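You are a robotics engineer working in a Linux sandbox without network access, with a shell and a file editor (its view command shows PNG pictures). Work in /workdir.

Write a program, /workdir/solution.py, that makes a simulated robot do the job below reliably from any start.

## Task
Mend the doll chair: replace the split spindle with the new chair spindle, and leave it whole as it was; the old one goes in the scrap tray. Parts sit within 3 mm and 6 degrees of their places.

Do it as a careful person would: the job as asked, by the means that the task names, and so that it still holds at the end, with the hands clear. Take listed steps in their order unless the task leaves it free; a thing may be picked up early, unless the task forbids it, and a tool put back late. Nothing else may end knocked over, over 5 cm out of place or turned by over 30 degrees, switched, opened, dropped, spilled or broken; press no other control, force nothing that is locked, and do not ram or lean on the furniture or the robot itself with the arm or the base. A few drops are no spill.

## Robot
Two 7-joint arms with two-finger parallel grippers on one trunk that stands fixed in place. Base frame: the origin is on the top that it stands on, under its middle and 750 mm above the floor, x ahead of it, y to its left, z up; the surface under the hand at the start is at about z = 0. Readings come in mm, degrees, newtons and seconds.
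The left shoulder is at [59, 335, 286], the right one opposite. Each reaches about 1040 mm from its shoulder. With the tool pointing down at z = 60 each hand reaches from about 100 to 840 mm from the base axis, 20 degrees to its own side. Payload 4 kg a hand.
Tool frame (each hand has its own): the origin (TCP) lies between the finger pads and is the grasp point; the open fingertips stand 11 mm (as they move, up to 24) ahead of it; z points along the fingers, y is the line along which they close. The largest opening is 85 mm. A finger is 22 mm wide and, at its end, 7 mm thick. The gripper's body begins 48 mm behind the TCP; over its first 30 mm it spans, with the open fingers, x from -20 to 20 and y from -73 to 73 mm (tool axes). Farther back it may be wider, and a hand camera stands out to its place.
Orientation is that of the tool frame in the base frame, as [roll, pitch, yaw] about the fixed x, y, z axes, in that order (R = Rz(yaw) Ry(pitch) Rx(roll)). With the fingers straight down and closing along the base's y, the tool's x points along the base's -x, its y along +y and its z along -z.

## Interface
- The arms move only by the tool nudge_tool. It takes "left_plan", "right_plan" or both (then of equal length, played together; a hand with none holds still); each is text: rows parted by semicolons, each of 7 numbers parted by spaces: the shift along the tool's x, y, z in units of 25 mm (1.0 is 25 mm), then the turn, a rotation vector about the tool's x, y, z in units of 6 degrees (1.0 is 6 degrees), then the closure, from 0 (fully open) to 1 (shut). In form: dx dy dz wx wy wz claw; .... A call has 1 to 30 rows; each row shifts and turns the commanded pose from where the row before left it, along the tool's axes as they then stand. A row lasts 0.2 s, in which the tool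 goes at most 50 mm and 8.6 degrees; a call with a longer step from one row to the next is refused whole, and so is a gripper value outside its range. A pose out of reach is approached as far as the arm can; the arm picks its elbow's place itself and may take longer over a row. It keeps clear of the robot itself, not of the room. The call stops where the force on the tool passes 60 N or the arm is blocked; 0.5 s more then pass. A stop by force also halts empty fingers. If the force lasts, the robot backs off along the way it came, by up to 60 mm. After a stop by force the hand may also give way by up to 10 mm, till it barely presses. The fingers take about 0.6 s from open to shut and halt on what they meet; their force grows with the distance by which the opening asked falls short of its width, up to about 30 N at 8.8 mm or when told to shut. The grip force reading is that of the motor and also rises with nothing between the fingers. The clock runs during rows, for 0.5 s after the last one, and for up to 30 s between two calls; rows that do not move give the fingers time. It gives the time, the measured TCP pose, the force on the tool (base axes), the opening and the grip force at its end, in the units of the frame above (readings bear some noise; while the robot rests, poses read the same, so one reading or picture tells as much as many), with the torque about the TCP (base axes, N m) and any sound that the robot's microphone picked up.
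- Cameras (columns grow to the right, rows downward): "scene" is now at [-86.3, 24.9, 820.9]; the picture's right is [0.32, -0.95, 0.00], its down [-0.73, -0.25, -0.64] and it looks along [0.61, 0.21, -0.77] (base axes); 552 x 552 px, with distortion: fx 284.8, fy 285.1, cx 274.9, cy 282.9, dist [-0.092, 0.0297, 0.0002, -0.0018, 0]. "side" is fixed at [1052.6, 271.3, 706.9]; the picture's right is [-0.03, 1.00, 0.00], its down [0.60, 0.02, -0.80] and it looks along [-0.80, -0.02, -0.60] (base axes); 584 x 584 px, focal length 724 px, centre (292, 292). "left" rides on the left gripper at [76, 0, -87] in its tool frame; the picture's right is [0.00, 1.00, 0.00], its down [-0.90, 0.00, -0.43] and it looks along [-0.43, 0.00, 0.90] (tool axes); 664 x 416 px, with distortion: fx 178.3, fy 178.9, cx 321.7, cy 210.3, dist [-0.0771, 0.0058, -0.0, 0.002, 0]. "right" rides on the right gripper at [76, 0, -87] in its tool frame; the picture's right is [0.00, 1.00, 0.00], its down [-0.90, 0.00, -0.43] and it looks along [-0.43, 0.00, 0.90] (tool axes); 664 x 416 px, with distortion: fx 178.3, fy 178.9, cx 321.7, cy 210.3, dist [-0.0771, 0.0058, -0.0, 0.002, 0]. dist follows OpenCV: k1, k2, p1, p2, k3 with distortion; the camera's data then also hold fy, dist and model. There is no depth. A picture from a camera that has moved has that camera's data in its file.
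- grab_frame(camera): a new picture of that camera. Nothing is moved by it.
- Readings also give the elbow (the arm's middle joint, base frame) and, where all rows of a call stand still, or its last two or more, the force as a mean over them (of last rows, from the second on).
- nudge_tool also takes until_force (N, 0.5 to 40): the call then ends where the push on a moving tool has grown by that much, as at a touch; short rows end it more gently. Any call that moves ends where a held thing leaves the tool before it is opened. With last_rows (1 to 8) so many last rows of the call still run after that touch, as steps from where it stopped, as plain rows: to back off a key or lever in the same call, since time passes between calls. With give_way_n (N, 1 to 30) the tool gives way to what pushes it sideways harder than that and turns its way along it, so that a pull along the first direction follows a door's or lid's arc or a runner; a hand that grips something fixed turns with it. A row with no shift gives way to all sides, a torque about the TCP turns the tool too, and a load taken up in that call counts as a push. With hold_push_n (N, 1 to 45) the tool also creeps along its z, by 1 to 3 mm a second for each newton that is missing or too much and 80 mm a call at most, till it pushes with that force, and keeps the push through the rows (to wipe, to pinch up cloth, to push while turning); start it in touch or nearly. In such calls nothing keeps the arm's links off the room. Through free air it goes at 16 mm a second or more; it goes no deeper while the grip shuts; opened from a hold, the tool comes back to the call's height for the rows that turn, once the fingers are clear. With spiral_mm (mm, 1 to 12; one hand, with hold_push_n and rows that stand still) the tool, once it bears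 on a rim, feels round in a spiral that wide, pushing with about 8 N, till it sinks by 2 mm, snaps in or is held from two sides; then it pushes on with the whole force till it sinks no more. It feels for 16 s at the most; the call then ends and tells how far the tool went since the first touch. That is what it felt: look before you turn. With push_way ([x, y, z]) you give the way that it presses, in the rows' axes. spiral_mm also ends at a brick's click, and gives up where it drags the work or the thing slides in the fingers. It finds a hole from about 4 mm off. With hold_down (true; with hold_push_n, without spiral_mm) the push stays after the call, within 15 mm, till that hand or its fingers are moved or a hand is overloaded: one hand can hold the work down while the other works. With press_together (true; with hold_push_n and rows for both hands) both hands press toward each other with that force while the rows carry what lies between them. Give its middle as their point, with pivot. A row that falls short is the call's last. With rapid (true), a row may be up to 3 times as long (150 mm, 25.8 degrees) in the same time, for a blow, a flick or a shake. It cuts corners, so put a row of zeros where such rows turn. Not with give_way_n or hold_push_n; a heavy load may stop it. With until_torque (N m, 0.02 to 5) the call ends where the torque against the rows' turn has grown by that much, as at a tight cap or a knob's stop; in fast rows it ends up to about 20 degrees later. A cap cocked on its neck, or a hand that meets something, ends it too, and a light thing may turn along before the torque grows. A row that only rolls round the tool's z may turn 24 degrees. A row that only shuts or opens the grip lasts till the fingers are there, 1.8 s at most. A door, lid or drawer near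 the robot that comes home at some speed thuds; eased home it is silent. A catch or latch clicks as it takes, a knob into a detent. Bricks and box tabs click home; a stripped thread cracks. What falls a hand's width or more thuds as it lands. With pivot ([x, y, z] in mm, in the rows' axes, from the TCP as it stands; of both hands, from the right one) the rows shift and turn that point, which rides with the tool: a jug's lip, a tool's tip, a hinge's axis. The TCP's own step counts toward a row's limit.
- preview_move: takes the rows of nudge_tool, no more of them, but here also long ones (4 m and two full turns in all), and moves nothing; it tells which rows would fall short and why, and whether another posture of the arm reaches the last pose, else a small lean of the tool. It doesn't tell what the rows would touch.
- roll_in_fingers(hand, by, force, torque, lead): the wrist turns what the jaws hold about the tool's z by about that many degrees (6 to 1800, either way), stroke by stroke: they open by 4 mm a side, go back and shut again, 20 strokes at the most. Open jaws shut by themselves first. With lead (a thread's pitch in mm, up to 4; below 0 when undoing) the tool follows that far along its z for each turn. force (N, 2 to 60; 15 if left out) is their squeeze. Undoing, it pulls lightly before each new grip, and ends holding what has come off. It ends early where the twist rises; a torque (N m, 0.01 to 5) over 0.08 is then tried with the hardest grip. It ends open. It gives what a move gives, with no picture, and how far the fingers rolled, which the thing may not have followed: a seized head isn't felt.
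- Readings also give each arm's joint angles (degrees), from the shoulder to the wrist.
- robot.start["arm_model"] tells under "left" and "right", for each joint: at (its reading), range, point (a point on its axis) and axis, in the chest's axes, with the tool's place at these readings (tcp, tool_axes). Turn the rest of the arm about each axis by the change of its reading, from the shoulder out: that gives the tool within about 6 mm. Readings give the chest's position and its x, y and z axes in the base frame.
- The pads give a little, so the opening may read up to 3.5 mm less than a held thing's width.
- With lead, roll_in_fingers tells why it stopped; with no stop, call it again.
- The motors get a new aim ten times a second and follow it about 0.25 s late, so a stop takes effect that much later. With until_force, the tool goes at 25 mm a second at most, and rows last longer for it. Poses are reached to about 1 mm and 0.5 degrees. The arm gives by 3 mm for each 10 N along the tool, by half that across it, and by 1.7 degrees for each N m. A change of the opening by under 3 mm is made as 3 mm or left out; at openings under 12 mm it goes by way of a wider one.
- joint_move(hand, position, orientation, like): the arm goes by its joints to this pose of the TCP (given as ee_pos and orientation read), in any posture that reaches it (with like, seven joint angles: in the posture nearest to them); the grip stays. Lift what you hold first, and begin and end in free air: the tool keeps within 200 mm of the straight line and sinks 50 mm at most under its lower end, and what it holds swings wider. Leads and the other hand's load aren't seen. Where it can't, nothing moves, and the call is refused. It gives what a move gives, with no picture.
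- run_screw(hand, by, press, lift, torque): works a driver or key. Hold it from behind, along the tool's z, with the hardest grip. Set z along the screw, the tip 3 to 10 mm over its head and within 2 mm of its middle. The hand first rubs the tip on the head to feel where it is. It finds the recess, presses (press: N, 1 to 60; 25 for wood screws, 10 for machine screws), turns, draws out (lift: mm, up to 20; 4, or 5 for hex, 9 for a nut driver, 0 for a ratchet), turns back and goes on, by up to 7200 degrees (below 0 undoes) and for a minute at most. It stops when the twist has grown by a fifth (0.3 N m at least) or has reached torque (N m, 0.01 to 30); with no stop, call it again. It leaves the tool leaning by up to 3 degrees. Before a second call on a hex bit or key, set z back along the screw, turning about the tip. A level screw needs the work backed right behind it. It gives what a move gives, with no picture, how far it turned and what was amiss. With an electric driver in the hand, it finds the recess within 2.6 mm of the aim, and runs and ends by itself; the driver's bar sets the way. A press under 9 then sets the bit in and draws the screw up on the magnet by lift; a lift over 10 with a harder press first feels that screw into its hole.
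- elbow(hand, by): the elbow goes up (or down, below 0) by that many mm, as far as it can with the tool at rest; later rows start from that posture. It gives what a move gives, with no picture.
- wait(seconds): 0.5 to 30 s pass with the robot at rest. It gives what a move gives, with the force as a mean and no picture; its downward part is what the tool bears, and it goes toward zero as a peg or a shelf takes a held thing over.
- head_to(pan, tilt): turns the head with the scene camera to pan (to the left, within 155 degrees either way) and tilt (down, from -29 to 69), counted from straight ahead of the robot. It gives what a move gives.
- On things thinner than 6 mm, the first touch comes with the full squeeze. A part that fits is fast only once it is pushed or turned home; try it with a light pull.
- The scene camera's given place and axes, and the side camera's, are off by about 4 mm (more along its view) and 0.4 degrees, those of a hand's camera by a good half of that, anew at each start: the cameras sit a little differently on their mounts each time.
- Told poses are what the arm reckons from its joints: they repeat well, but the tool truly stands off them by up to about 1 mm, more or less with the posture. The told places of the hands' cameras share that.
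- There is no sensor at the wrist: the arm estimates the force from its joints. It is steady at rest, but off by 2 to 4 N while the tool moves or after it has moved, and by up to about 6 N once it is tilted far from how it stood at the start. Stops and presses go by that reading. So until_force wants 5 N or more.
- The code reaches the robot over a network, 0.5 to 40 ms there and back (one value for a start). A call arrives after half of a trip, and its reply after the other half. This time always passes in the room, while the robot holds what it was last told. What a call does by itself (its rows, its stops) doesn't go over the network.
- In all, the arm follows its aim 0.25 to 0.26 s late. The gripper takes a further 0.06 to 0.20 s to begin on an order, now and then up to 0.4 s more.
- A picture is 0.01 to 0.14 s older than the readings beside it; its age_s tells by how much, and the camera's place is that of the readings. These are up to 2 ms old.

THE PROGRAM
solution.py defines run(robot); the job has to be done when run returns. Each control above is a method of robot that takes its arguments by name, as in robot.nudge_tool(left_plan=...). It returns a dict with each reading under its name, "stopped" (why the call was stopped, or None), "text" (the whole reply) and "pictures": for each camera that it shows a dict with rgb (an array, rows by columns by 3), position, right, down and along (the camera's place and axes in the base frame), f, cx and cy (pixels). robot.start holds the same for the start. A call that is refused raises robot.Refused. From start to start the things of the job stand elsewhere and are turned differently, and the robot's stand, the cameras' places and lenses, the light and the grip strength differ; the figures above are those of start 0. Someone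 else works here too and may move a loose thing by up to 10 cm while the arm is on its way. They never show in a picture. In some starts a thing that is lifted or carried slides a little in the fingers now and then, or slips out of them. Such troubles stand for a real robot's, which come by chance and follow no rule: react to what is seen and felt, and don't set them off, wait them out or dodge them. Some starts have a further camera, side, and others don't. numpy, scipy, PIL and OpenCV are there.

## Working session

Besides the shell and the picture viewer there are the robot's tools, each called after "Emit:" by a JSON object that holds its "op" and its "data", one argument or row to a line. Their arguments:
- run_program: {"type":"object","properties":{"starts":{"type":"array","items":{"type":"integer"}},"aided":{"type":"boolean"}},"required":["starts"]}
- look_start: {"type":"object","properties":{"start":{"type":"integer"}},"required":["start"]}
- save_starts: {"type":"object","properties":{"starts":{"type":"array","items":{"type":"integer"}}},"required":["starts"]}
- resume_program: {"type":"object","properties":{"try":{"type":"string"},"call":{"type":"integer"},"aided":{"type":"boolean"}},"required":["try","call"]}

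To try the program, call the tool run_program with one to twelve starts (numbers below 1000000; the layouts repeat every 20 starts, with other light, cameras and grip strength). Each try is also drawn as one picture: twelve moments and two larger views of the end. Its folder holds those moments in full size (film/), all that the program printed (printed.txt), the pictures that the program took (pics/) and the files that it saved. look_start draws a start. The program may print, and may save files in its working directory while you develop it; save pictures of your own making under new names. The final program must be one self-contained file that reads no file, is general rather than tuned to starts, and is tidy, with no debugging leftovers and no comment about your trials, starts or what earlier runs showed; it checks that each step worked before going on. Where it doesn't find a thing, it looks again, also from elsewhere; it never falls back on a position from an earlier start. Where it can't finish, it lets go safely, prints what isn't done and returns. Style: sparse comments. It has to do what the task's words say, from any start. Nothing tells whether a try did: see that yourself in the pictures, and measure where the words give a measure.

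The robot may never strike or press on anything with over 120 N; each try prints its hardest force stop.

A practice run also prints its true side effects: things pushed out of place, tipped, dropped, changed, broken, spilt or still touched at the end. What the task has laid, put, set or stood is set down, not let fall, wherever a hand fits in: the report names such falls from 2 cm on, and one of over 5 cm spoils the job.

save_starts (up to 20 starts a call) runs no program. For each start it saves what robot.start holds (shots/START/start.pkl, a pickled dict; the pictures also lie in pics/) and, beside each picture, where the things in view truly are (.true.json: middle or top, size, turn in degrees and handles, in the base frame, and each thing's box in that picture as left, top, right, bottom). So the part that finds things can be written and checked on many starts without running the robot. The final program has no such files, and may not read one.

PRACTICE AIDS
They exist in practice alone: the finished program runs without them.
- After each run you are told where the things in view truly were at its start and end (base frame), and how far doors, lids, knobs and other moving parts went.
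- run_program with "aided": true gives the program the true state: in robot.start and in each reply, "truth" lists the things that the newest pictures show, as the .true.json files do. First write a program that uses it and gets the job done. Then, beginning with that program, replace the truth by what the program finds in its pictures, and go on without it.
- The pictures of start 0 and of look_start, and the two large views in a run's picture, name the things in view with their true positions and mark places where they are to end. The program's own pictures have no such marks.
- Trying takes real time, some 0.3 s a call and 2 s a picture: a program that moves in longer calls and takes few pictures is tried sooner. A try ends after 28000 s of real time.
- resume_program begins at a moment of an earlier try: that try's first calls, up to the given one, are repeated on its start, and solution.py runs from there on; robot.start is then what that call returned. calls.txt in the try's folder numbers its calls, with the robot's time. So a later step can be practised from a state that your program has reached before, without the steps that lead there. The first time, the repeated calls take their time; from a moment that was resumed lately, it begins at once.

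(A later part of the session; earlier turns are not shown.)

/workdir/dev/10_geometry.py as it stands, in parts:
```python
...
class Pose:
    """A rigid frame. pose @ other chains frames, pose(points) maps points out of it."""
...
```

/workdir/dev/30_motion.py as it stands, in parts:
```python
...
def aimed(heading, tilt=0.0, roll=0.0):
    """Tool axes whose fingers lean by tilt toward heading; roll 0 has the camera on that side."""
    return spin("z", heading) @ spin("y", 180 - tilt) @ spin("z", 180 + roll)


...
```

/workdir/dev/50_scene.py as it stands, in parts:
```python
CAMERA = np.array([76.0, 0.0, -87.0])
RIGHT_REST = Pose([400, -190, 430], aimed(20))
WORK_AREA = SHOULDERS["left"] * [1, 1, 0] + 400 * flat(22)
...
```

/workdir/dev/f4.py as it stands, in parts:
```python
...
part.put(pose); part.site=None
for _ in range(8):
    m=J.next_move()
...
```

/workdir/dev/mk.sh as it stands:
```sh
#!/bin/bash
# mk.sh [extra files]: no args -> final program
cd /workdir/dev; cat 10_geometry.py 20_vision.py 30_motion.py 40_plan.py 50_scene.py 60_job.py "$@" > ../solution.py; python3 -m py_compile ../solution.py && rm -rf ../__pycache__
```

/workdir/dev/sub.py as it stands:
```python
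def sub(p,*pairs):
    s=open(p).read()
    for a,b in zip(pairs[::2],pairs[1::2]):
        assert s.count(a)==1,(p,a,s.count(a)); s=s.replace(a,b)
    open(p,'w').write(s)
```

```bash
cd /workdir/dev; export OMP_NUM_THREADS=1; sed -i 's/range(8):$/range(20):/' f4.py; python3 f4.py 2>&1 | tail -32
```

```text
Traceback (most recent call last):
  File "<string>", line 32, in approach
  File "<string>", line 43, in go
  File "<string>", line 77, in go
  File "<string>", line 234, in travel
x.NoWay: the left hand has no free way
finial [569.62 350.42  78.96] 24.999999999999996 65.41691368051883 [-17.  43.   0.  94. -34.  50. -63.]
finial [376.15 691.37  68.96] 24.999999999996827 37.05292646231861 [-54.  54.   0.  71.  -9.  78. -18.]
crest rail [550.14 230.75 288.  ] 7.016709298534876e-15 36.11360095333221 [ 12.  28.   0.  74.   0.  79. -71.]
crest rail [637.57 178.22 180.  ] 7.016709298534876e-15 41.85275338009308 [ 15.  45.   0.  61.   0.  73. -74.]
split spindle [542.18 239.   236.03] 54.99999999999999 68.78256823779407 [-16.  21.   0. 127.  89. -46. -41.]
split spindle [383.77 254.64  77.49] 29.000000000000004 59.61156719728439 [ 41.  31.   0. 132.  59.  34.  32.]
new spindle [484. 507. 153.] 7.0167092985348775e-15 61.85140323262989 [-22.  30.   0.  97.  -0.  53.  58.]
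new spindle [550.14 230.75 251.  ] 7.01569473522774e-15 42.2509542245689 [12. 29.  0. 78.  0. 73. 79.]
crest rail [637.57 178.22 186.  ] 7.011564713707267e-15 40.97281496549729 [ 15.  45.   0.  61.   0.  74. 106.]
crest rail [550.14 230.75 277.  ] 7.0074412045480394e-15 37.95961318349954 [ 12.  28.   0.  75.   0.  77. 109.]
finial [323.42 675.83  68.23] 44.99999999999997 56.737481749065125 [-83.  45.   0. 117. -67.  50. 155.]
finial [563.24 114.7  162.23] 45.000000000000014 40.55746536846843 [46. 48.  0. 78. 45. 74. 54.]
[563.24 114.7  430.  ] 10.686771403955476 17.232151414051927 185.34545657461334
[563.24 114.7  162.23] 40.55746536846843 34.59742909980343 34.59742909980343
[563.24 114.7  200.48] 37.0532069454503 28.90403642499281 28.90403642499281
[563.24 114.7  238.74] 33.28891985539059 31.418340779995077 31.418340779995077
[563.24 114.7  276.99] 29.28136388857729 24.992651189608537 51.85883667726622
[563.24 114.7  315.24] 25.03857799073505 15.056938806298078 81.71192508656479
[563.24 114.7  353.49] 20.553886707137423 -0.9514308467987576 114.13402051515689
[563.24 114.7  391.75] 15.795874426312878 -0.07441271431254393 149.1341860284638
[563.24 114.7  430.  ] 10.686771403955476 17.232151414051927 185.34545657461334
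```

```bash
cd /workdir/dev; export OMP_NUM_THREADS=1; python3 - <<'EOF'
from sub import sub
sub('50_scene.py','RIGHT_REST = Pose([400, -190, 430], aimed(20))','RIGHT_REST = Pose([400, -280, 430], aimed(10))')
EOF
python3 f4.py 2>&1 | tail -4; (python3 f2.py 0 2 > o0.txt 2>&1 & python3 f2.py 1 2 > o1.txt 2>&1; wait); cat o0.txt o1.txt | cut -c1-110; ./mk.sh 90_dev.py
```

```text
  File "/workdir/dev/f4.py", line 14, in <module>
    try: J.step(*m); print(m[0].name, J.left.aim.p, J.left.aim.lean, J.left.slack(J.left.aim), np.round(J.left.posture(J.left.aim)))
         ~~~~~~^^^^
TypeError: x.Job.step() argument after * must be an iterable, not NoneType
0 rows 817 slack 8.8 tolls [11. 12. 13.]  [554. 246.   0.] 54
2 rows 847 slack -4.2 tolls [12. 13. 15.] survey find tour go go travel [363. 402. 436.] lean 0 [ -13.   -0.  
4 rows 834 slack -5.4 tolls [11. 12. 13.] survey find tour go go travel [369. 397. 451.] lean 0 [ -11.    1.  
6 rows 815 slack 3.4 tolls [11. 12. 13.]  [502. 222.   0.] 95
8 rows 830 slack -2.5 tolls [11. 12. 13.] survey find tour go go travel [254. 286. 505.] lean 0 [ 14. -13.   0
10 rows 813 slack 1.1 tolls [11. 12. 13.]  [528. 442.   0.] 72
12 rows 829 slack 1.9 tolls [11. 12. 13.]  [235. 566.   0.] 65
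14 rows 826 slack 3.8 tolls [11. 12. 13.]  [605. 316.   0.] -12
16 rows 824 slack -11.2 tolls [11. 12. 13.] survey find tour go go travel [290. 359. 471.] lean 1 [  -6.  -10.
18 rows 829 slack 8.7 tolls [11. 12. 13.]  [590. 342.   0.] 30
1 rows 817 slack -3.8 tolls [11. 12. 13.] survey find tour go go travel [246. 293. 493.] lean 0 [ 13. -14.   0
3 rows 830 slack 1.9 tolls [11. 12. 13.]  [535. 384.   0.] 4
5 rows 831 slack -7.5 tolls [11. 12. 13.] survey find tour go go travel [276. 370. 488.] lean 0 [  -9.  -11.  
7 rows 843 slack -3.1 tolls [11. 12. 13.] survey find tour go go travel [251. 288. 479.] lean 0 [ 14. -14.   0
9 rows 836 slack -6.6 tolls [11. 12. 13.] survey find tour go go travel [272. 373. 497.] lean 0 [ -10.  -11.  
11 rows 829 slack 5.7 tolls [11. 12. 13.]  [607. 286.   0.] -7
13 rows 826 slack -11.8 tolls [11. 12. 13.] survey find tour go go travel [296. 355. 470.] lean 0 [  -5.   -9.
15 rows 826 slack 1.9 tolls [11. 12. 13.]  [554. 336.   0.] 6
17 rows 835 slack -3.5 tolls [12. 13. 17.] survey find tour go go travel [248. 291. 506.] lean 0 [ 13. -14.   
19 rows 827 slack 6.2 tolls [11. 12. 13.]  [528. 308.   0.] 9
```

Emit:
{"op": "run_program", "data": {
  "starts": [66,67,68,69,70,71,72,73,74,75,76,77],
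  "aided": true
}}

```text
start 66: the program ran to its end; ended at 421 s after 291 calls; force stops 0; side effects: none; picture: runs/033_start66/film.png
truly, at the start (base frame, mm): doll chair middle [552.0, 226.0, 122.0], turned 95.0 degrees; chair spindle middle [506.0, 191.0, 154.0], turned 95.0 degrees; chair spindle middle [394.0, 502.0, 71.0], turned 61.0 degrees; chair spindle middle [500.0, 251.0, 154.0], turned 95.0 degrees; crest rail middle [503.0, 221.0, 218.0], turned 95.0 degrees; walnut finial middle [508.0, 161.0, 243.0], turned 95.0 degrees; walnut finial middle [497.0, 281.0, 243.0], turned 95.0 degrees; split spindle middle [503.0, 221.0, 154.0], turned 95.0 degrees; chair scrap top [265.0, 315.0, 5.0], turned 48.0 degrees; spindle holder middle [394.0, 502.0, 10.0], turned 61.0 degrees; oil bottle middle [407.0, -25.0, 45.0], turned 45.0 degrees; wax brush middle [353.0, -80.0, 20.0], turned 45.0 degrees
truly, at the end (base frame, mm): doll chair middle [552.0, 226.0, 122.0], turned 96.0 degrees; chair spindle middle [505.0, 191.0, 154.0], turned 95.0 degrees; chair spindle middle [502.0, 221.0, 154.0], turned 6.0 degrees; chair spindle middle [499.0, 251.0, 154.0], turned 96.0 degrees; crest rail middle [502.0, 221.0, 218.0], turned 96.0 degrees; walnut finial middle [508.0, 161.0, 243.0], turned 51.0 degrees; walnut finial middle [496.0, 280.0, 243.0], turned 95.0 degrees; split spindle middle [264.0, 315.0, 12.0], turned 48.0 degrees; chair scrap top [265.0, 315.0, 5.0], turned 48.0 degrees

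start 67: the program ran to its end; ended at 463 s after 319 calls; force stops 0; side effects: none; picture: runs/033_start67/film.png
truly, at the start (base frame, mm): doll chair middle [657.0, 390.0, 122.0], turned 43.0 degrees; chair spindle middle [601.0, 405.0, 154.0], turned 43.0 degrees; chair spindle middle [518.0, 568.0, 71.0], turned 80.0 degrees; chair spindle middle [645.0, 447.0, 154.0], turned 43.0 degrees; crest rail middle [623.0, 426.0, 218.0], turned 43.0 degrees; walnut finial middle [579.0, 385.0, 243.0], turned 43.0 degrees; walnut finial middle [667.0, 467.0, 243.0], turned 43.0 degrees; split spindle middle [623.0, 426.0, 154.0], turned 43.0 degrees; chair scrap top [496.0, 283.0, 5.0], turned 15.0 degrees; oil bottle middle [549.0, 45.0, 45.0], turned 45.0 degrees; wax brush middle [494.0, -9.0, 20.0], turned 45.0 degrees; oak gift tray middle [354.0, 124.0, 15.0], turned 45.0 degrees; beeswax tin middle [434.0, -69.0, 15.0], turned 45.0 degrees; spindle holder middle [518.0, 568.0, 10.0], turned 80.0 degrees; scrap tray middle [496.0, 283.0, 15.0], turned 15.0 degrees
truly, at the end (base frame, mm): doll chair middle [656.0, 389.0, 122.0], turned 43.0 degrees; chair spindle middle [600.0, 406.0, 154.0], turned 43.0 degrees; chair spindle middle [622.0, 426.0, 154.0], turned 27.0 degrees; chair spindle middle [645.0, 447.0, 154.0], turned 43.0 degrees; crest rail middle [623.0, 426.0, 218.0], turned 43.0 degrees; walnut finial middle [578.0, 386.0, 243.0], turned -47.0 degrees; walnut finial middle [667.0, 467.0, 243.0], turned 44.0 degrees; split spindle middle [497.0, 284.0, 12.0], turned 15.0 degrees; chair scrap top [496.0, 283.0, 5.0], turned 15.0 degrees; spindle holder middle [518.0, 568.0, 10.0], turned 80.0 degrees; scrap tray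 middle [496.0, 283.0, 15.0], turned 15.0 degrees

start 68: the program ran to its end; ended at 458 s after 321 calls; force stops 0; side effects: none; picture: runs/033_start68/film.png
truly, at the start (base frame, mm): doll chair middle [501.0, 381.0, 122.0], turned 58.0 degrees; chair spindle middle [443.0, 382.0, 154.0], turned 58.0 degrees; chair spindle middle [623.0, 484.0, 71.0], turned 18.0 degrees; chair spindle middle [474.0, 433.0, 154.0], turned 58.0 degrees; crest rail middle [459.0, 408.0, 218.0], turned 58.0 degrees; walnut finial middle [427.0, 357.0, 243.0], turned 58.0 degrees; walnut finial middle [490.0, 459.0, 243.0], turned 58.0 degrees; split spindle middle [459.0, 408.0, 154.0], turned 58.0 degrees; chair scrap top [572.0, 130.0, 5.0], turned 89.0 degrees; oil bottle middle [478.0, -25.0, 45.0], turned 45.0 degrees; oak gift tray middle [284.0, 53.0, 15.0], turned 45.0 degrees; wax brush middle [424.0, -80.0, 20.0], turned 45.0 degrees; beeswax tin middle [363.0, -140.0, 15.0], turned 45.0 degrees; scrap tray middle [572.0, 130.0, 15.0], turned 89.0 degrees
truly, at the end (base frame, mm): doll chair middle [500.0, 383.0, 122.0], turned 58.0 degrees; chair spindle middle [442.0, 384.0, 154.0], turned 58.0 degrees; chair spindle middle [457.0, 409.0, 154.0], turned 73.0 degrees; chair spindle middle [474.0, 435.0, 154.0], turned 58.0 degrees; crest rail middle [457.0, 409.0, 218.0], turned 58.0 degrees; walnut finial middle [426.0, 358.0, 243.0], turned -53.0 degrees; walnut finial middle [489.0, 460.0, 243.0], turned 58.0 degrees; split spindle middle [572.0, 130.0, 12.0], turned -92.0 degrees; chair scrap top [572.0, 130.0, 5.0], turned 89.0 degrees; spindle holder middle [623.0, 484.0, 10.0], turned 18.0 degrees; beeswax tin middle [363.0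, -140.0, 15.0], turned 45.0 degrees
Trouble: a finial does not snap on

start 69: the program ran to its end; ended at 420 s after 291 calls; force stops 0; side effects: none; picture: runs/033_start69/film.png
truly, at the start (base frame, mm): doll chair middle [520.0, 155.0, 122.0], turned 28.0 degrees; chair spindle middle [470.0, 185.0, 154.0], turned 28.0 degrees; chair spindle middle [515.0, 456.0, 71.0], turned 61.0 degrees; chair spindle middle [523.0, 213.0, 154.0], turned 28.0 degrees; crest rail middle [497.0, 199.0, 218.0], turned 28.0 degrees; walnut finial middle [444.0, 171.0, 243.0], turned 28.0 degrees; walnut finial middle [550.0, 227.0, 243.0], turned 28.0 degrees; split spindle middle [497.0, 199.0, 154.0], turned 28.0 degrees; chair scrap top [366.0, 333.0, 5.0], turned -8.0 degrees; oil bottle middle [407.0, -25.0, 45.0], turned 45.0 degrees; wax brush middle [353.0, -80.0, 20.0], turned 45.0 degrees; oak gift tray middle [213.0, 53.0, 15.0], turned 45.0 degrees; beeswax tin middle [293.0, -140.0, 15.0], turned 45.0 degrees; scrap tray middle [366.0, 333.0, 15.0], turned -8.0 degrees
truly, at the end (base frame, mm): doll chair middle [522.0, 155.0, 122.0], turned 27.0 degrees; chair spindle middle [473.0, 186.0, 154.0], turned 27.0 degrees; chair spindle middle [499.0, 200.0, 154.0], turned 12.0 degrees; chair spindle middle [526.0, 213.0, 154.0], turned 27.0 degrees; crest rail middle [499.0, 200.0, 218.0], turned 27.0 degrees; walnut finial middle [446.0, 173.0, 243.0], turned -62.0 degrees; walnut finial middle [553.0, 227.0, 243.0], turned 36.0 degrees; split spindle middle [368.0, 332.0, 12.0], turned -7.0 degrees; chair scrap top [366.0, 333.0, 5.0], turned -8.0 degrees; scrap tray middle [366.0, 333.0, 15.0], turned -8.0 degrees

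start 70: the program ran to its end; ended at 465 s after 317 calls; force stops 0; side effects: none; picture: runs/033_start70/film.png
truly, at the start (base frame, mm): doll chair middle [576.0, 427.0, 122.0], turned 72.0 degrees; chair spindle middle [519.0, 414.0, 154.0], turned 72.0 degrees; chair spindle middle [512.0, 576.0, 71.0], turned 44.0 degrees; chair spindle middle [537.0, 471.0, 154.0], turned 72.0 degrees; crest rail middle [528.0, 442.0, 218.0], turned 72.0 degrees; walnut finial middle [510.0, 385.0, 243.0], turned 72.0 degrees; walnut finial middle [547.0, 500.0, 243.0], turned 72.0 degrees; split spindle middle [528.0, 442.0, 154.0], turned 72.0 degrees; chair scrap top [392.0, 326.0, 5.0], turned 45.0 degrees; oil bottle middle [549.0, 45.0, 45.0], turned 45.0 degrees; wax brush middle [494.0, -9.0, 20.0], turned 45.0 degrees; oak gift tray middle [354.0, 124.0, 15.0], turned 45.0 degrees; beeswax tin middle [434.0, -69.0, 15.0], turned 45.0 degrees; scrap tray middle [392.0, 326.0, 15.0], turned 45.0 degrees; spindle holder middle [512.0, 576.0, 10.0], turned 44.0 degrees
truly, at the end (base frame, mm): doll chair middle [575.0, 428.0, 122.0], turned 71.0 degrees; chair spindle middle [518.0, 416.0, 154.0], turned 71.0 degrees; chair spindle middle [528.0, 445.0, 154.0], turned 101.0 degrees; chair spindle middle [538.0, 473.0, 154.0], turned 71.0 degrees; crest rail middle [528.0, 444.0, 218.0], turned 71.0 degrees; walnut finial middle [508.0, 388.0, 243.0], turned 27.0 degrees; walnut finial middle [548.0, 501.0, 243.0], turned 72.0 degrees; split spindle middle [394.0, 326.0, 12.0], turned 45.0 degrees; chair scrap top [392.0, 326.0, 5.0], turned 45.0 degrees; spindle holder middle [512.0, 576.0, 10.0], turned 44.0 degrees

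start 71: the program ran to its end; ended at 422 s after 282 calls; force stops 0; side effects: none; picture: runs/033_start71/film.png
truly, at the start (base frame, mm): doll chair middle [601.0, 236.0, 122.0], turned -7.0 degrees; chair spindle middle [578.0, 290.0, 154.0], turned -7.0 degrees; chair spindle middle [664.0, 427.0, 71.0], turned 37.0 degrees; chair spindle middle [637.0, 282.0, 154.0], turned -7.0 degrees; crest rail middle [607.0, 286.0, 218.0], turned -7.0 degrees; walnut finial middle [548.0, 294.0, 243.0], turned -7.0 degrees; walnut finial middle [667.0, 278.0, 243.0], turned -7.0 degrees; split spindle middle [607.0, 286.0, 154.0], turned -7.0 degrees; chair scrap top [355.0, 398.0, 5.0], turned 47.0 degrees; oil bottle middle [478.0, -25.0, 45.0], turned 45.0 degrees; wax brush middle [424.0, -80.0, 20.0], turned 45.0 degrees; oak gift tray middle [284.0, 53.0, 15.0], turned 45.0 degrees; scrap tray middle [355.0, 398.0, 15.0], turned 47.0 degrees
truly, at the end (base frame, mm): doll chair middle [601.0, 235.0, 122.0], turned -8.0 degrees; chair spindle middle [579.0, 289.0, 154.0], turned -8.0 degrees; chair spindle middle [608.0, 285.0, 154.0], turned 97.0 degrees; chair spindle middle [638.0, 280.0, 154.0], turned -8.0 degrees; crest rail middle [608.0, 284.0, 218.0], turned -8.0 degrees; walnut finial middle [549.0, 293.0, 243.0], turned -96.0 degrees; walnut finial middle [668.0, 276.0, 243.0], turned -7.0 degrees; split spindle middle [354.0, 395.0, 12.0], turned -133.0 degrees; chair scrap top [355.0, 398.0, 5.0], turned 47.0 degrees; spindle holder middle [663.0, 427.0, 10.0], turned 37.0 degrees; beeswax tin middle [363.0, -140.0, 15.0], turned 45.0 degrees

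start 72: the program ran to its end; ended at 669 s after 340 calls; force stops 0; side effects: none; picture: runs/033_start72/film.png
truly, at the start (base frame, mm): doll chair middle [280.0, 545.0, 122.0], turned 65.0 degrees; chair spindle middle [222.0, 539.0, 154.0], turned 65.0 degrees; chair spindle middle [25.0, 547.0, 71.0], turned 72.0 degrees; chair spindle middle [248.0, 593.0, 154.0], turned 65.0 degrees; crest rail middle [235.0, 566.0, 218.0], turned 65.0 degrees; walnut finial middle [209.0, 512.0, 243.0], turned 65.0 degrees; walnut finial middle [260.0, 620.0, 243.0], turned 65.0 degrees; split spindle middle [235.0, 566.0, 154.0], turned 65.0 degrees; chair scrap top [335.0, 338.0, 5.0], turned 84.0 degrees; oil bottle middle [406.0, 170.0, 45.0], turned 90.0 degrees; wax brush middle [406.0, 93.0, 20.0], turned 90.0 degrees; beeswax tin middle [406.0, 8.0, 15.0], turned 90.0 degrees; oak gift tray middle [213.0, 88.0, 15.0], turned 90.0 degrees; scrap tray middle [335.0, 338.0, 15.0], turned 84.0 degrees
truly, at the end (base frame, mm): doll chair middle [280.0, 545.0, 122.0], turned 64.0 degrees; chair spindle middle [222.0, 541.0, 154.0], turned 64.0 degrees; chair spindle middle [234.0, 567.0, 154.0], turned 123.0 degrees; chair spindle middle [248.0, 594.0, 154.0], turned 64.0 degrees; crest rail middle [235.0, 568.0, 218.0], turned 64.0 degrees; walnut finial middle [208.0, 514.0, 243.0], turned -21.0 degrees; walnut finial middle [261.0, 621.0, 243.0], turned 64.0 degrees; split spindle middle [337.0, 342.0, 12.0], turned 84.0 degrees; chair scrap top [335.0, 338.0, 5.0], turned 84.0 degrees
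Trouble: the spindle holder was not found

start 73: the program ran to its end; ended at 430 s after 290 calls; force stops 0; side effects: none; picture: runs/033_start73/film.png
truly, at the start (base frame, mm): doll chair middle [612.0, 284.0, 122.0], turned 54.0 degrees; chair spindle middle [554.0, 290.0, 154.0], turned 54.0 degrees; chair spindle middle [468.0, 449.0, 71.0], turned 54.0 degrees; chair spindle middle [589.0, 338.0, 154.0], turned 54.0 degrees; crest rail middle [572.0, 314.0, 218.0], turned 54.0 degrees; walnut finial middle [536.0, 266.0, 243.0], turned 54.0 degrees; walnut finial middle [607.0, 362.0, 243.0], turned 54.0 degrees; split spindle middle [572.0, 314.0, 154.0], turned 54.0 degrees; chair scrap top [437.0, 181.0, 5.0], turned 81.0 degrees; oil bottle middle [443.0, -61.0, 45.0], turned 45.0 degrees; spindle holder middle [468.0, 449.0, 10.0], turned 54.0 degrees; oak gift tray middle [248.0, 18.0, 15.0], turned 45.0 degrees; scrap tray middle [437.0, 181.0, 15.0], turned 81.0 degrees; wax brush middle [388.0, -115.0, 20.0], turned 45.0 degrees; beeswax tin middle [328.0, -175.0, 15.0], turned 45.0 degrees
truly, at the end (base frame, mm): doll chair middle [612.0, 286.0, 122.0], turned 53.0 degrees; chair spindle middle [554.0, 292.0, 154.0], turned 53.0 degrees; chair spindle middle [572.0, 317.0, 154.0], turned 112.0 degrees; chair spindle middle [590.0, 340.0, 154.0], turned 53.0 degrees; crest rail middle [572.0, 316.0, 218.0], turned 53.0 degrees; walnut finial middle [536.0, 269.0, 243.0], turned -38.0 degrees; walnut finial middle [609.0, 364.0, 243.0], turned 53.0 degrees; split spindle middle [436.0, 181.0, 12.0], turned 69.0 degrees; chair scrap top [437.0, 181.0, 5.0], turned 81.0 degrees; spindle holder middle [468.0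, 449.0, 10.0], turned 54.0 degrees; beeswax tin middle [328.0, -175.0, 15.0], turned 45.0 degrees; wax brush middle [388.0, -115.0, 20.0], turned 45.0 degrees; oil bottle middle [443.0, -61.0, 45.0], turned 45.0 degrees

start 74: the program ran to its end; ended at 435 s after 295 calls; force stops 0; side effects: none; picture: runs/033_start74/film.png
truly, at the start (base frame, mm): doll chair middle [595.0, 267.0, 122.0], turned -12.0 degrees; chair spindle middle [576.0, 322.0, 154.0], turned -12.0 degrees; chair spindle middle [407.0, 402.0, 71.0], turned 17.0 degrees; chair spindle middle [634.0, 310.0, 154.0], turned -12.0 degrees; crest rail middle [605.0, 316.0, 218.0], turned -12.0 degrees; walnut finial middle [546.0, 329.0, 243.0], turned -12.0 degrees; walnut finial middle [664.0, 304.0, 243.0], turned -12.0 degrees; split spindle middle [605.0, 316.0, 154.0], turned -12.0 degrees; chair scrap top [394.0, 207.0, 5.0], turned -145.0 degrees; oil bottle middle [407.0, -25.0, 45.0], turned 45.0 degrees
truly, at the end (base frame, mm): doll chair middle [595.0, 265.0, 122.0], turned -11.0 degrees; chair spindle middle [575.0, 320.0, 154.0], turned -11.0 degrees; chair spindle middle [604.0, 314.0, 154.0], turned 64.0 degrees; chair spindle middle [634.0, 308.0, 154.0], turned -11.0 degrees; crest rail middle [605.0, 314.0, 218.0], turned -11.0 degrees; walnut finial middle [546.0, 326.0, 243.0], turned -103.0 degrees; walnut finial middle [664.0, 302.0, 243.0], turned -15.0 degrees; split spindle middle [394.0, 206.0, 12.0], turned -144.0 degrees; chair scrap top [394.0, 207.0, 5.0], turned -145.0 degrees; spindle holder middle [407.0, 402.0, 10.0], turned 17.0 degrees; beeswax tin middle [293.0, -140.0, 15.0], turned 45.0 degrees

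start 75: the program ran to its end; ended at 413 s after 276 calls; force stops 0; side effects: none; picture: runs/033_start75/film.png
truly, at the start (base frame, mm): doll chair middle [559.0, 286.0, 122.0], turned 6.0 degrees; chair spindle middle [524.0, 332.0, 154.0], turned 6.0 degrees; chair spindle middle [554.0, 505.0, 71.0], turned 44.0 degrees; chair spindle middle [584.0, 339.0, 154.0], turned 6.0 degrees; crest rail middle [554.0, 335.0, 218.0], turned 6.0 degrees; walnut finial middle [494.0, 329.0, 243.0], turned 6.0 degrees; walnut finial middle [614.0, 342.0, 243.0], turned 6.0 degrees; split spindle middle [554.0, 335.0, 154.0], turned 6.0 degrees; chair scrap top [349.0, 425.0, 5.0], turned 20.0 degrees; scrap tray middle [349.0, 425.0, 15.0], turned 20.0 degrees; spindle holder middle [554.0, 505.0, 10.0], turned 44.0 degrees; oil bottle middle [478.0, -25.0, 45.0], turned 45.0 degrees; oak gift tray middle [284.0, 53.0, 15.0], turned 45.0 degrees; wax brush middle [424.0, -80.0, 20.0], turned 45.0 degrees
truly, at the end (base frame, mm): doll chair middle [560.0, 286.0, 122.0], turned 5.0 degrees; chair spindle middle [526.0, 333.0, 154.0], turned 5.0 degrees; chair spindle middle [556.0, 336.0, 154.0], turned 95.0 degrees; chair spindle middle [586.0, 339.0, 154.0], turned 5.0 degrees; crest rail middle [556.0, 336.0, 218.0], turned 5.0 degrees; walnut finial middle [496.0, 331.0, 243.0], turned -82.0 degrees; walnut finial middle [616.0, 342.0, 243.0], turned 6.0 degrees; split spindle middle [350.0, 425.0, 12.0], turned 20.0 degrees; chair scrap top [349.0, 425.0, 5.0], turned 20.0 degrees; spindle holder middle [554.0, 504.0, 10.0], turned 44.0 degrees; beeswax tin middle [363.0, -140.0, 15.0], turned 45.0 degrees

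start 76: the program ran to its end; ended at 427 s after 296 calls; force stops 0; side effects: none; picture: runs/033_start76/film.png
truly, at the start (base frame, mm): doll chair middle [599.0, 307.0, 122.0], turned 1.0 degrees; chair spindle middle [568.0, 356.0, 154.0], turned 1.0 degrees; chair spindle middle [391.0, 439.0, 71.0], turned 40.0 degrees; chair spindle middle [628.0, 357.0, 154.0], turned 1.0 degrees; crest rail middle [598.0, 357.0, 218.0], turned 1.0 degrees; walnut finial middle [538.0, 355.0, 243.0], turned 1.0 degrees; walnut finial middle [658.0, 358.0, 243.0], turned 1.0 degrees; split spindle middle [598.0, 357.0, 154.0], turned 1.0 degrees; chair scrap top [471.0, 127.0, 5.0], turned -146.0 degrees; oil bottle middle [407.0, -25.0, 45.0], turned 45.0 degrees; scrap tray middle [471.0, 127.0, 15.0], turned -146.0 degrees; wax brush middle [353.0, -80.0, 20.0], turned 45.0 degrees; oak gift tray middle [213.0, 53.0, 15.0], turned 45.0 degrees; beeswax tin middle [293.0, -140.0, 15.0], turned 45.0 degrees
truly, at the end (base frame, mm): doll chair middle [599.0, 308.0, 122.0], turned 0.0 degrees; chair spindle middle [568.0, 358.0, 154.0], turned 1.0 degrees; chair spindle middle [598.0, 358.0, 154.0], turned 91.0 degrees; chair spindle middle [628.0, 359.0, 154.0], turned 0.0 degrees; crest rail middle [598.0, 358.0, 218.0], turned 1.0 degrees; walnut finial middle [538.0, 358.0, 243.0], turned -96.0 degrees; walnut finial middle [658.0, 359.0, 243.0], turned -1.0 degrees; split spindle middle [471.0, 128.0, 12.0], turned 34.0 degrees; chair scrap top [471.0, 127.0, 5.0], turned -146.0 degrees; beeswax tin middle [293.0, -140.0, 15.0], turned 45.0 degrees

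start 77: the program ran to its end; ended at 455 s after 315 calls; force stops 0; side effects: none; picture: runs/033_start77/film.png
truly, at the start (base frame, mm): doll chair middle [544.0, 318.0, 122.0], turned 54.0 degrees; chair spindle middle [485.0, 322.0, 154.0], turned 54.0 degrees; chair spindle middle [517.0, 492.0, 71.0], turned 69.0 degrees; chair spindle middle [520.0, 371.0, 154.0], turned 54.0 degrees; crest rail middle [503.0, 347.0, 218.0], turned 54.0 degrees; walnut finial middle [468.0, 298.0, 243.0], turned 54.0 degrees; walnut finial middle [538.0, 395.0, 243.0], turned 54.0 degrees; split spindle middle [503.0, 347.0, 154.0], turned 54.0 degrees; chair scrap top [355.0, 406.0, 5.0], turned 23.0 degrees; oil bottle middle [478.0, -25.0, 45.0], turned 45.0 degrees; oak gift tray middle [284.0, 53.0, 15.0], turned 45.0 degrees; wax brush middle [424.0, -80.0, 20.0], turned 45.0 degrees; beeswax tin middle [363.0, -140.0, 15.0], turned 45.0 degrees
truly, at the end (base frame, mm): doll chair middle [544.0, 317.0, 122.0], turned 54.0 degrees; chair spindle middle [486.0, 323.0, 154.0], turned 54.0 degrees; chair spindle middle [503.0, 347.0, 154.0], turned 9.0 degrees; chair spindle middle [521.0, 371.0, 154.0], turned 54.0 degrees; crest rail middle [504.0, 347.0, 218.0], turned 54.0 degrees; walnut finial middle [468.0, 298.0, 243.0], turned -36.0 degrees; walnut finial middle [539.0, 395.0, 243.0], turned 41.0 degrees; split spindle middle [355.0, 406.0, 12.0], turned 23.0 degrees; chair scrap top [355.0, 406.0, 5.0], turned 23.0 degrees; spindle holder middle [517.0, 492.0, 10.0], turned 69.0 degrees; scrap tray middle [355.0, 406.0, 15.0], turned 23.0 degrees; beeswax tin middle [363.0, -140.0, 15.0], turned 45.0 degrees
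```

```bash
cd /workdir/dev; python3 sm.py 033 14
```

```text
start66 ['end 291 420.7 cpu 55 mount [ 0.1  2.3 -0.5]'] cha.28 fin.55 fin*.31 cre.61 cre*.64 spl.31 spl*.38 scr.26 spi.42 new.21 new*.28
start67 ['end 319 462.7 cpu 50 mount [ 1.5 -2.2  0. ]'] cha.32 fin.42 fin*.41 cre.73 cre*.74 spl.20 spl*.33 scr.18 spi.39 new.45 new*.39
       5 touches in step 250 371.7 finial held -> (-60, 0, 242.5) w 20.9 [ 2 44 
start68 ['end 321 458.2 cpu 52 mount [-0.5 -1.   4.6]'] cha.35 fin.45 fin*.39 cre.71 cre*.82 spl.29 spl*.34 scr.60 spi.45 new.25 new*.35
          # refused joint_move it found no way there; nothing moved
       3 touches in step 243 354.3 finial held -> (-60, 0, 242.5) w 20.7 [  2  2
    !! Trouble: a finial does not snap on
start69 ['end 291 420.3 cpu 51 mount [ 2.  -2.2  2.9]'] cha.27 fin.41 fin*.34 cre.72 cre*.79 spl.31 spl*.27 scr.28 spi.43 new.38 new*.44
start70 ['end 317 464.8 cpu 67 mount [ 1.  -2.5  2.4]'] cha.39 fin.32 fin*.32 cre.68 cre*.72 spl.26 spl*.31 scr.27 spi.31 new.29 new*.35
       5 touches in step 251 382.2 finial held -> (-60, 0, 242.5) w 20.9 [ -2  3
start71 ['end 282 422.0 cpu 52 mount [-0.5 -1.8  1.6]'] cha.25 fin.45 fin*.33 cre.64 cre*.69 spl.20 spl*.28 scr.34 spi.37 new.34 new*.36
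        23 scrap s0.34 d0.1/0.2 e[-0.5  0.9  0. ] split s0.33 d3.2/0.2 e[-0.5  0.9  0. ]
start72 ['end 340 668.9 cpu 229 mount [-0.1 -1.3  2.1]'] cha.35 fin.39 fin*.33 cre.67 cre*.76 spl.38 spl*.25 scr.33 spi.36 new.30 new*.26
    !! Trouble: the spindle holder was not found
        40 scrap s0.33 d0.5/0.2 e[-0.2 -0.3  0. ] split s0.38 d3.5/0.1 e[0.2 0.1 0. ]
start73 ['end 290 429.5 cpu 51 mount [ 0.2  0.9 -0.7]'] cha.27 fin.43 fin*.33 cre.67 cre*.71 spl.22 spl*.29 scr.30 spi.40 new.15 new*.32
start74 ['end 295 435.2 cpu 52 mount [-0.9  0.7  0.6]'] cha.27 fin.33 fin*.36 cre.69 cre*.69 spl.19 spl*.25 scr.31 spi.37 new.30 new*.35
start75 ['end 276 413.2 cpu 52 mount [ 0.5  0.7 -0.9]'] cha.34 fin.32 fin*.28 cre.70 cre*.69 spl.40 spl*.27 scr.29 spi.40 new.34 new*.43
start76 ['end 296 426.9 cpu 53 mount [-0.9 -1.1  0.4]'] cha.26 fin.34 fin*.30 cre.67 cre*.71 spl.22 spl*.20 scr.54 spi.41 new.36 new*.25
start77 ['end 315 454.7 cpu 50 mount [-3.6 -3.5 -0.3]'] cha.28 fin.36 fin*.31 cre.58 cre*.70 spl.32 spl*.34 scr.31 spi.47 new.32 new*.30
       5 touches in step 250 370.0 finial held -> (-60, 0, 242.5) w 20.9 [ 12  3
```

```bash
cd /workdir/runs; for s in 67 68 77; do echo == $s; awk '/finial +-> \(-60, 0, 242.5\)/{p=1} p' 033_start$s/log.txt | cut -c1-170 | head -24; done; echo; grep -n -m14 -E "detect|!!" 033_start72/log.txt | cut -c1-150
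```

```text
== 67
step 233 353.5 finial  -> (-60, 0, 242.5) w 36.5 [  0  38  20  58 -12  86 -26]
    33 chair s0.38 d0.3/0.1 e[-0.7 -0.1  0. ] finia s0.73 d0.4/0.1 e[ 0.1 -0.3  0.5]
    34 finia* s0.46 d0.1/0.0 e[ 0.8 -0.5  0.9]
step 250 371.7 finial held -> (-60, 0, 242.5) w 20.9 [ 2 44  8 70 -7 67  8]
    35 chair s0.53 d0.3/0.1 e[-1. -0.  0.] finia* s0.41 d0.2/0.0 e[ 0.5 -0.1  0.7]
      # 259 383.8 nudge stopped in row 14 (left hand): touch
      # 265 390.9 nudge stopped in row 13 (left hand): touch
      # 271 398.0 nudge stopped in row 15 (left hand): touch
      # 276 403.9 nudge stopped in row 12 (left hand): touch
      # 282 412.8 nudge stopped in row 23 (left hand): touch
      # 283 416.7 nudge heard: snap
    36 chair s0.56 d1.0/0.5 e[-0.9 -0.1  0. ] finia s0.56 d1.9/0.5 e[-0.1  0.6  0.4]
step 288 421.0 finial  -> (60, 0, 242.5) w 37.9 [-2 30  8 70 -4 80 11]
    37 chair s0.44 d1.1/0.0 e[-0.8 -1.2  0. ] finia s0.78 d0.9/0.1 e[-0.5 -0.2  0.5]
    38 finia* s0.48 d0.1/0.0 e[-0.5  0.2 -0.5]
step 303 437.6 finial held -> (60, 0, 242.5) w 20.9 [-4 54  8 48 -6 78 12]
    39 chair s0.45 d0.5/0.2 e[-0.8 -0.5  0. ] finia* s0.52 d0.4/0.0 e[-0.6 -0.4 -0.3]
      # 312 452.0 nudge stopped in row 23 (left hand): touch
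      # 313 456.0 nudge heard: snap
    40 chair s0.47 d0.3/0.0 e[-0.5 -0.7  0. ] finia s0.52 d1.2/0.1 e[ 0.9 -0.1  0.4]
end 319 462.7 cpu 50 mount [ 1.5 -2.2  0. ]
== 68
step 229 338.5 finial  -> (-60, 0, 242.5) w 35.5 [  1  15  15  94  -4  71 -43]
    33 chair s0.36 d0.3/0.1 e[-0.   0.1  0. ] finia s0.45 d0.2/0.0 e[ 0.7 -0.7  0.5]
    34 finia* s0.41 d0.6/0.0 e[ 1.  -0.3 -0.2]
step 243 354.3 finial held -> (-60, 0, 242.5) w 20.7 [  2  27   4 102  -2  52 -10]
    35 chair s0.55 d0.2/0.2 e[ 0.1 -0.2  0. ] finia* s0.45 d0.2/0.0 e[ 1.  -0.6  0.2]
      # 252 367.6 nudge stopped in row 22 (left hand): touch
      # 253 371.7 nudge stopped in row 17 (left hand): touch
      # 254 375.9 nudge stopped in row 18 (left hand): touch
    36 chair s0.59 d0.4/0.3 e[-0.1 -0.4  0. ] finia s0.54 d1.2/0.3 e[ 1.2 -0.2  1.4]
step 259 379.6 finial  -> (-60, 0, 242.5) w 38.0 [ 0 10  5 97 -1 74 -8]
    37 chair s0.61 d0.1/0.0 e[-0.2 -0.4  0. ] finia s0.56 d0.3/0.0 e[ 1.5 -0.1  1.3]
      # 267 390.5 nudge stopped in row 15 (left hand): touch
      # 268 394.7 nudge stopped in row 18 (left hand): touch
!! Trouble: a finial does not snap on
step 271 397.4 finial  -> (-60, 0, 242.5) w 38.0 [ 0  9  5 98 -1 73 -8]
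    38 chair s0.59 d0.3/0.0 e[ 0.1 -0.5  0. ] finia s0.59 d0.4/0.0 e[1.6 0.  1.3]
      # 285 412.4 nudge heard: snap | stopped in row 16 (left hand): touch
step 288 415.3 finial  -> (60, 0, 242.5) w 38.0 [ 0  9  5 98 -1 73 -8]
    39 chair s0.47 d0.5/0.0 e[ 0.5 -0.4  0. ] finia s0.62 d0.6/0.0 e[ 0.7 -0.2  0.5]
    40 finia* s0.39 d0.5/0.0 e[ 1.5 -0.4 -0.1]
step 304 431.7 finial held -> (60, 0, 242.5) w 20.7 [-6 33  6 91 -4 56  0]
    41 chair s0.41 d0.2/0.1 e[ 0.8 -0.3  0. ] finia* s0.52 d0.2/0.0 e[ 1.2 -0.4  0.1]
      # 313 444.9 nudge stopped in row 22 (left hand): touch
      # 315 451.9 nudge heard: snap
== 77
step 236 354.4 finial  -> (-60, 0, 242.5) w 36.4 [ 12  20  20  88  -7  74 -45]
    33 chair s0.34 d0.3/0.1 e[-0.5 -0.1  0. ] finia s0.56 d0.6/0.1 e[0.1 0.7 0.5]
    34 finia* s0.34 d0.3/0.0 e[ 0.6  0.1 -0.1]
step 250 370.0 finial held -> (-60, 0, 242.5) w 20.9 [ 12  32   7  93  -4  56 -12]
    35 chair s0.56 d0.3/0.0 e[-0.6 -0.3  0. ] finia* s0.45 d0.5/0.0 e[ 0.1 -0.2  0.7]
      # 257 380.5 nudge stopped in row 14 (left hand): touch
      # 263 387.3 nudge stopped in row 13 (left hand): touch
      # 268 393.6 nudge stopped in row 14 (left hand): touch
      # 274 400.0 nudge stopped in row 11 (left hand): touch
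      # 280 408.2 nudge stopped in row 20 (left hand): touch
      # 281 412.2 nudge heard: snap | stopped in row 17 (left hand): touch
    36 chair s0.59 d1.1/0.3 e[-0.9  0.5  0. ] finia s0.58 d1.1/0.3 e[-0.6 -0.2  0.4]
step 286 416.3 finial  -> (60, 0, 242.5) w 37.9 [ 10  14   8  91  -2  75 -11]
    37 chair s0.44 d1.2/0.1 e[-0.2 -0.5  0. ] finia s0.66 d0.8/0.0 e[0.  0.5 0.5]
    38 finia* s0.42 d0.5/0.0 e[0.1 0.5 0.8]
step 299 431.2 finial held -> (60, 0, 242.5) w 20.9 [ 4 37  8 83 -5 60 -4]
    39 chair s0.37 d0.6/0.2 e[-0.7 -0.   0. ] finia* s0.36 d0.0/0.0 e[ 0.3  0.4 -0.1]
      # 308 444.9 nudge stopped in row 23 (left hand): touch
      # 309 448.8 nudge heard: snap
    40 chair s0.42 d0.6/0.4 e[-0.5 -0.3  0. ] finia s0.36 d0.3/0.5 e[-0.3 -0.2  0.4]
end 315 454.7 cpu 50 mount [-3.6 -3.5 -0.3]

1:  ? detect chair 2 True 0.48 [235.5 567.5   0. ] 0 e [-0.9 -1.5  0. ] 6s
2:  ? detect scrap tray 5 True 0.84 [335.4 338.6   0. ] 0 e [-0.4 -0.6  0. ] 2s
3:  ? detect spindle holder 5 False False [0. 0. 0.] 0 e [ 25. 547.   0.] 10s
4:  ? detect spindle holder 7 False False [0. 0. 0.] 0 e  12s
5:  ? detect spindle holder 8 False False [0. 0. 0.] 0 e  13s
6:  ? detect spindle holder 9 False False [0. 0. 0.] 0 e  15s
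7:  ? detect spindle holder 10 False False [0. 0. 0.] 0 e  16s
8:  ? detect spindle holder 11 False False [0. 0. 0.] 0 e  17s
9:!! Trouble: the spindle holder was not found
10:  ? detect chair 2 True 0.45 [235.2 566.4   0. ] 0 e [-0.5 -0.3  0. ] 5s
11:  ? detect scrap tray 5 True 0.84 [335.5 338.7   0. ] 0 e [-0.5 -0.7  0. ] 2s
12:  ? detect spindle holder 5 False False [0. 0. 0.] 0 e [ 25. 547.   0.] 9s
13:  ? detect spindle holder 7 False False [0. 0. 0.] 0 e  12s
14:  ? detect spindle holder 8 False False [0. 0. 0.] 0 e  14s
```

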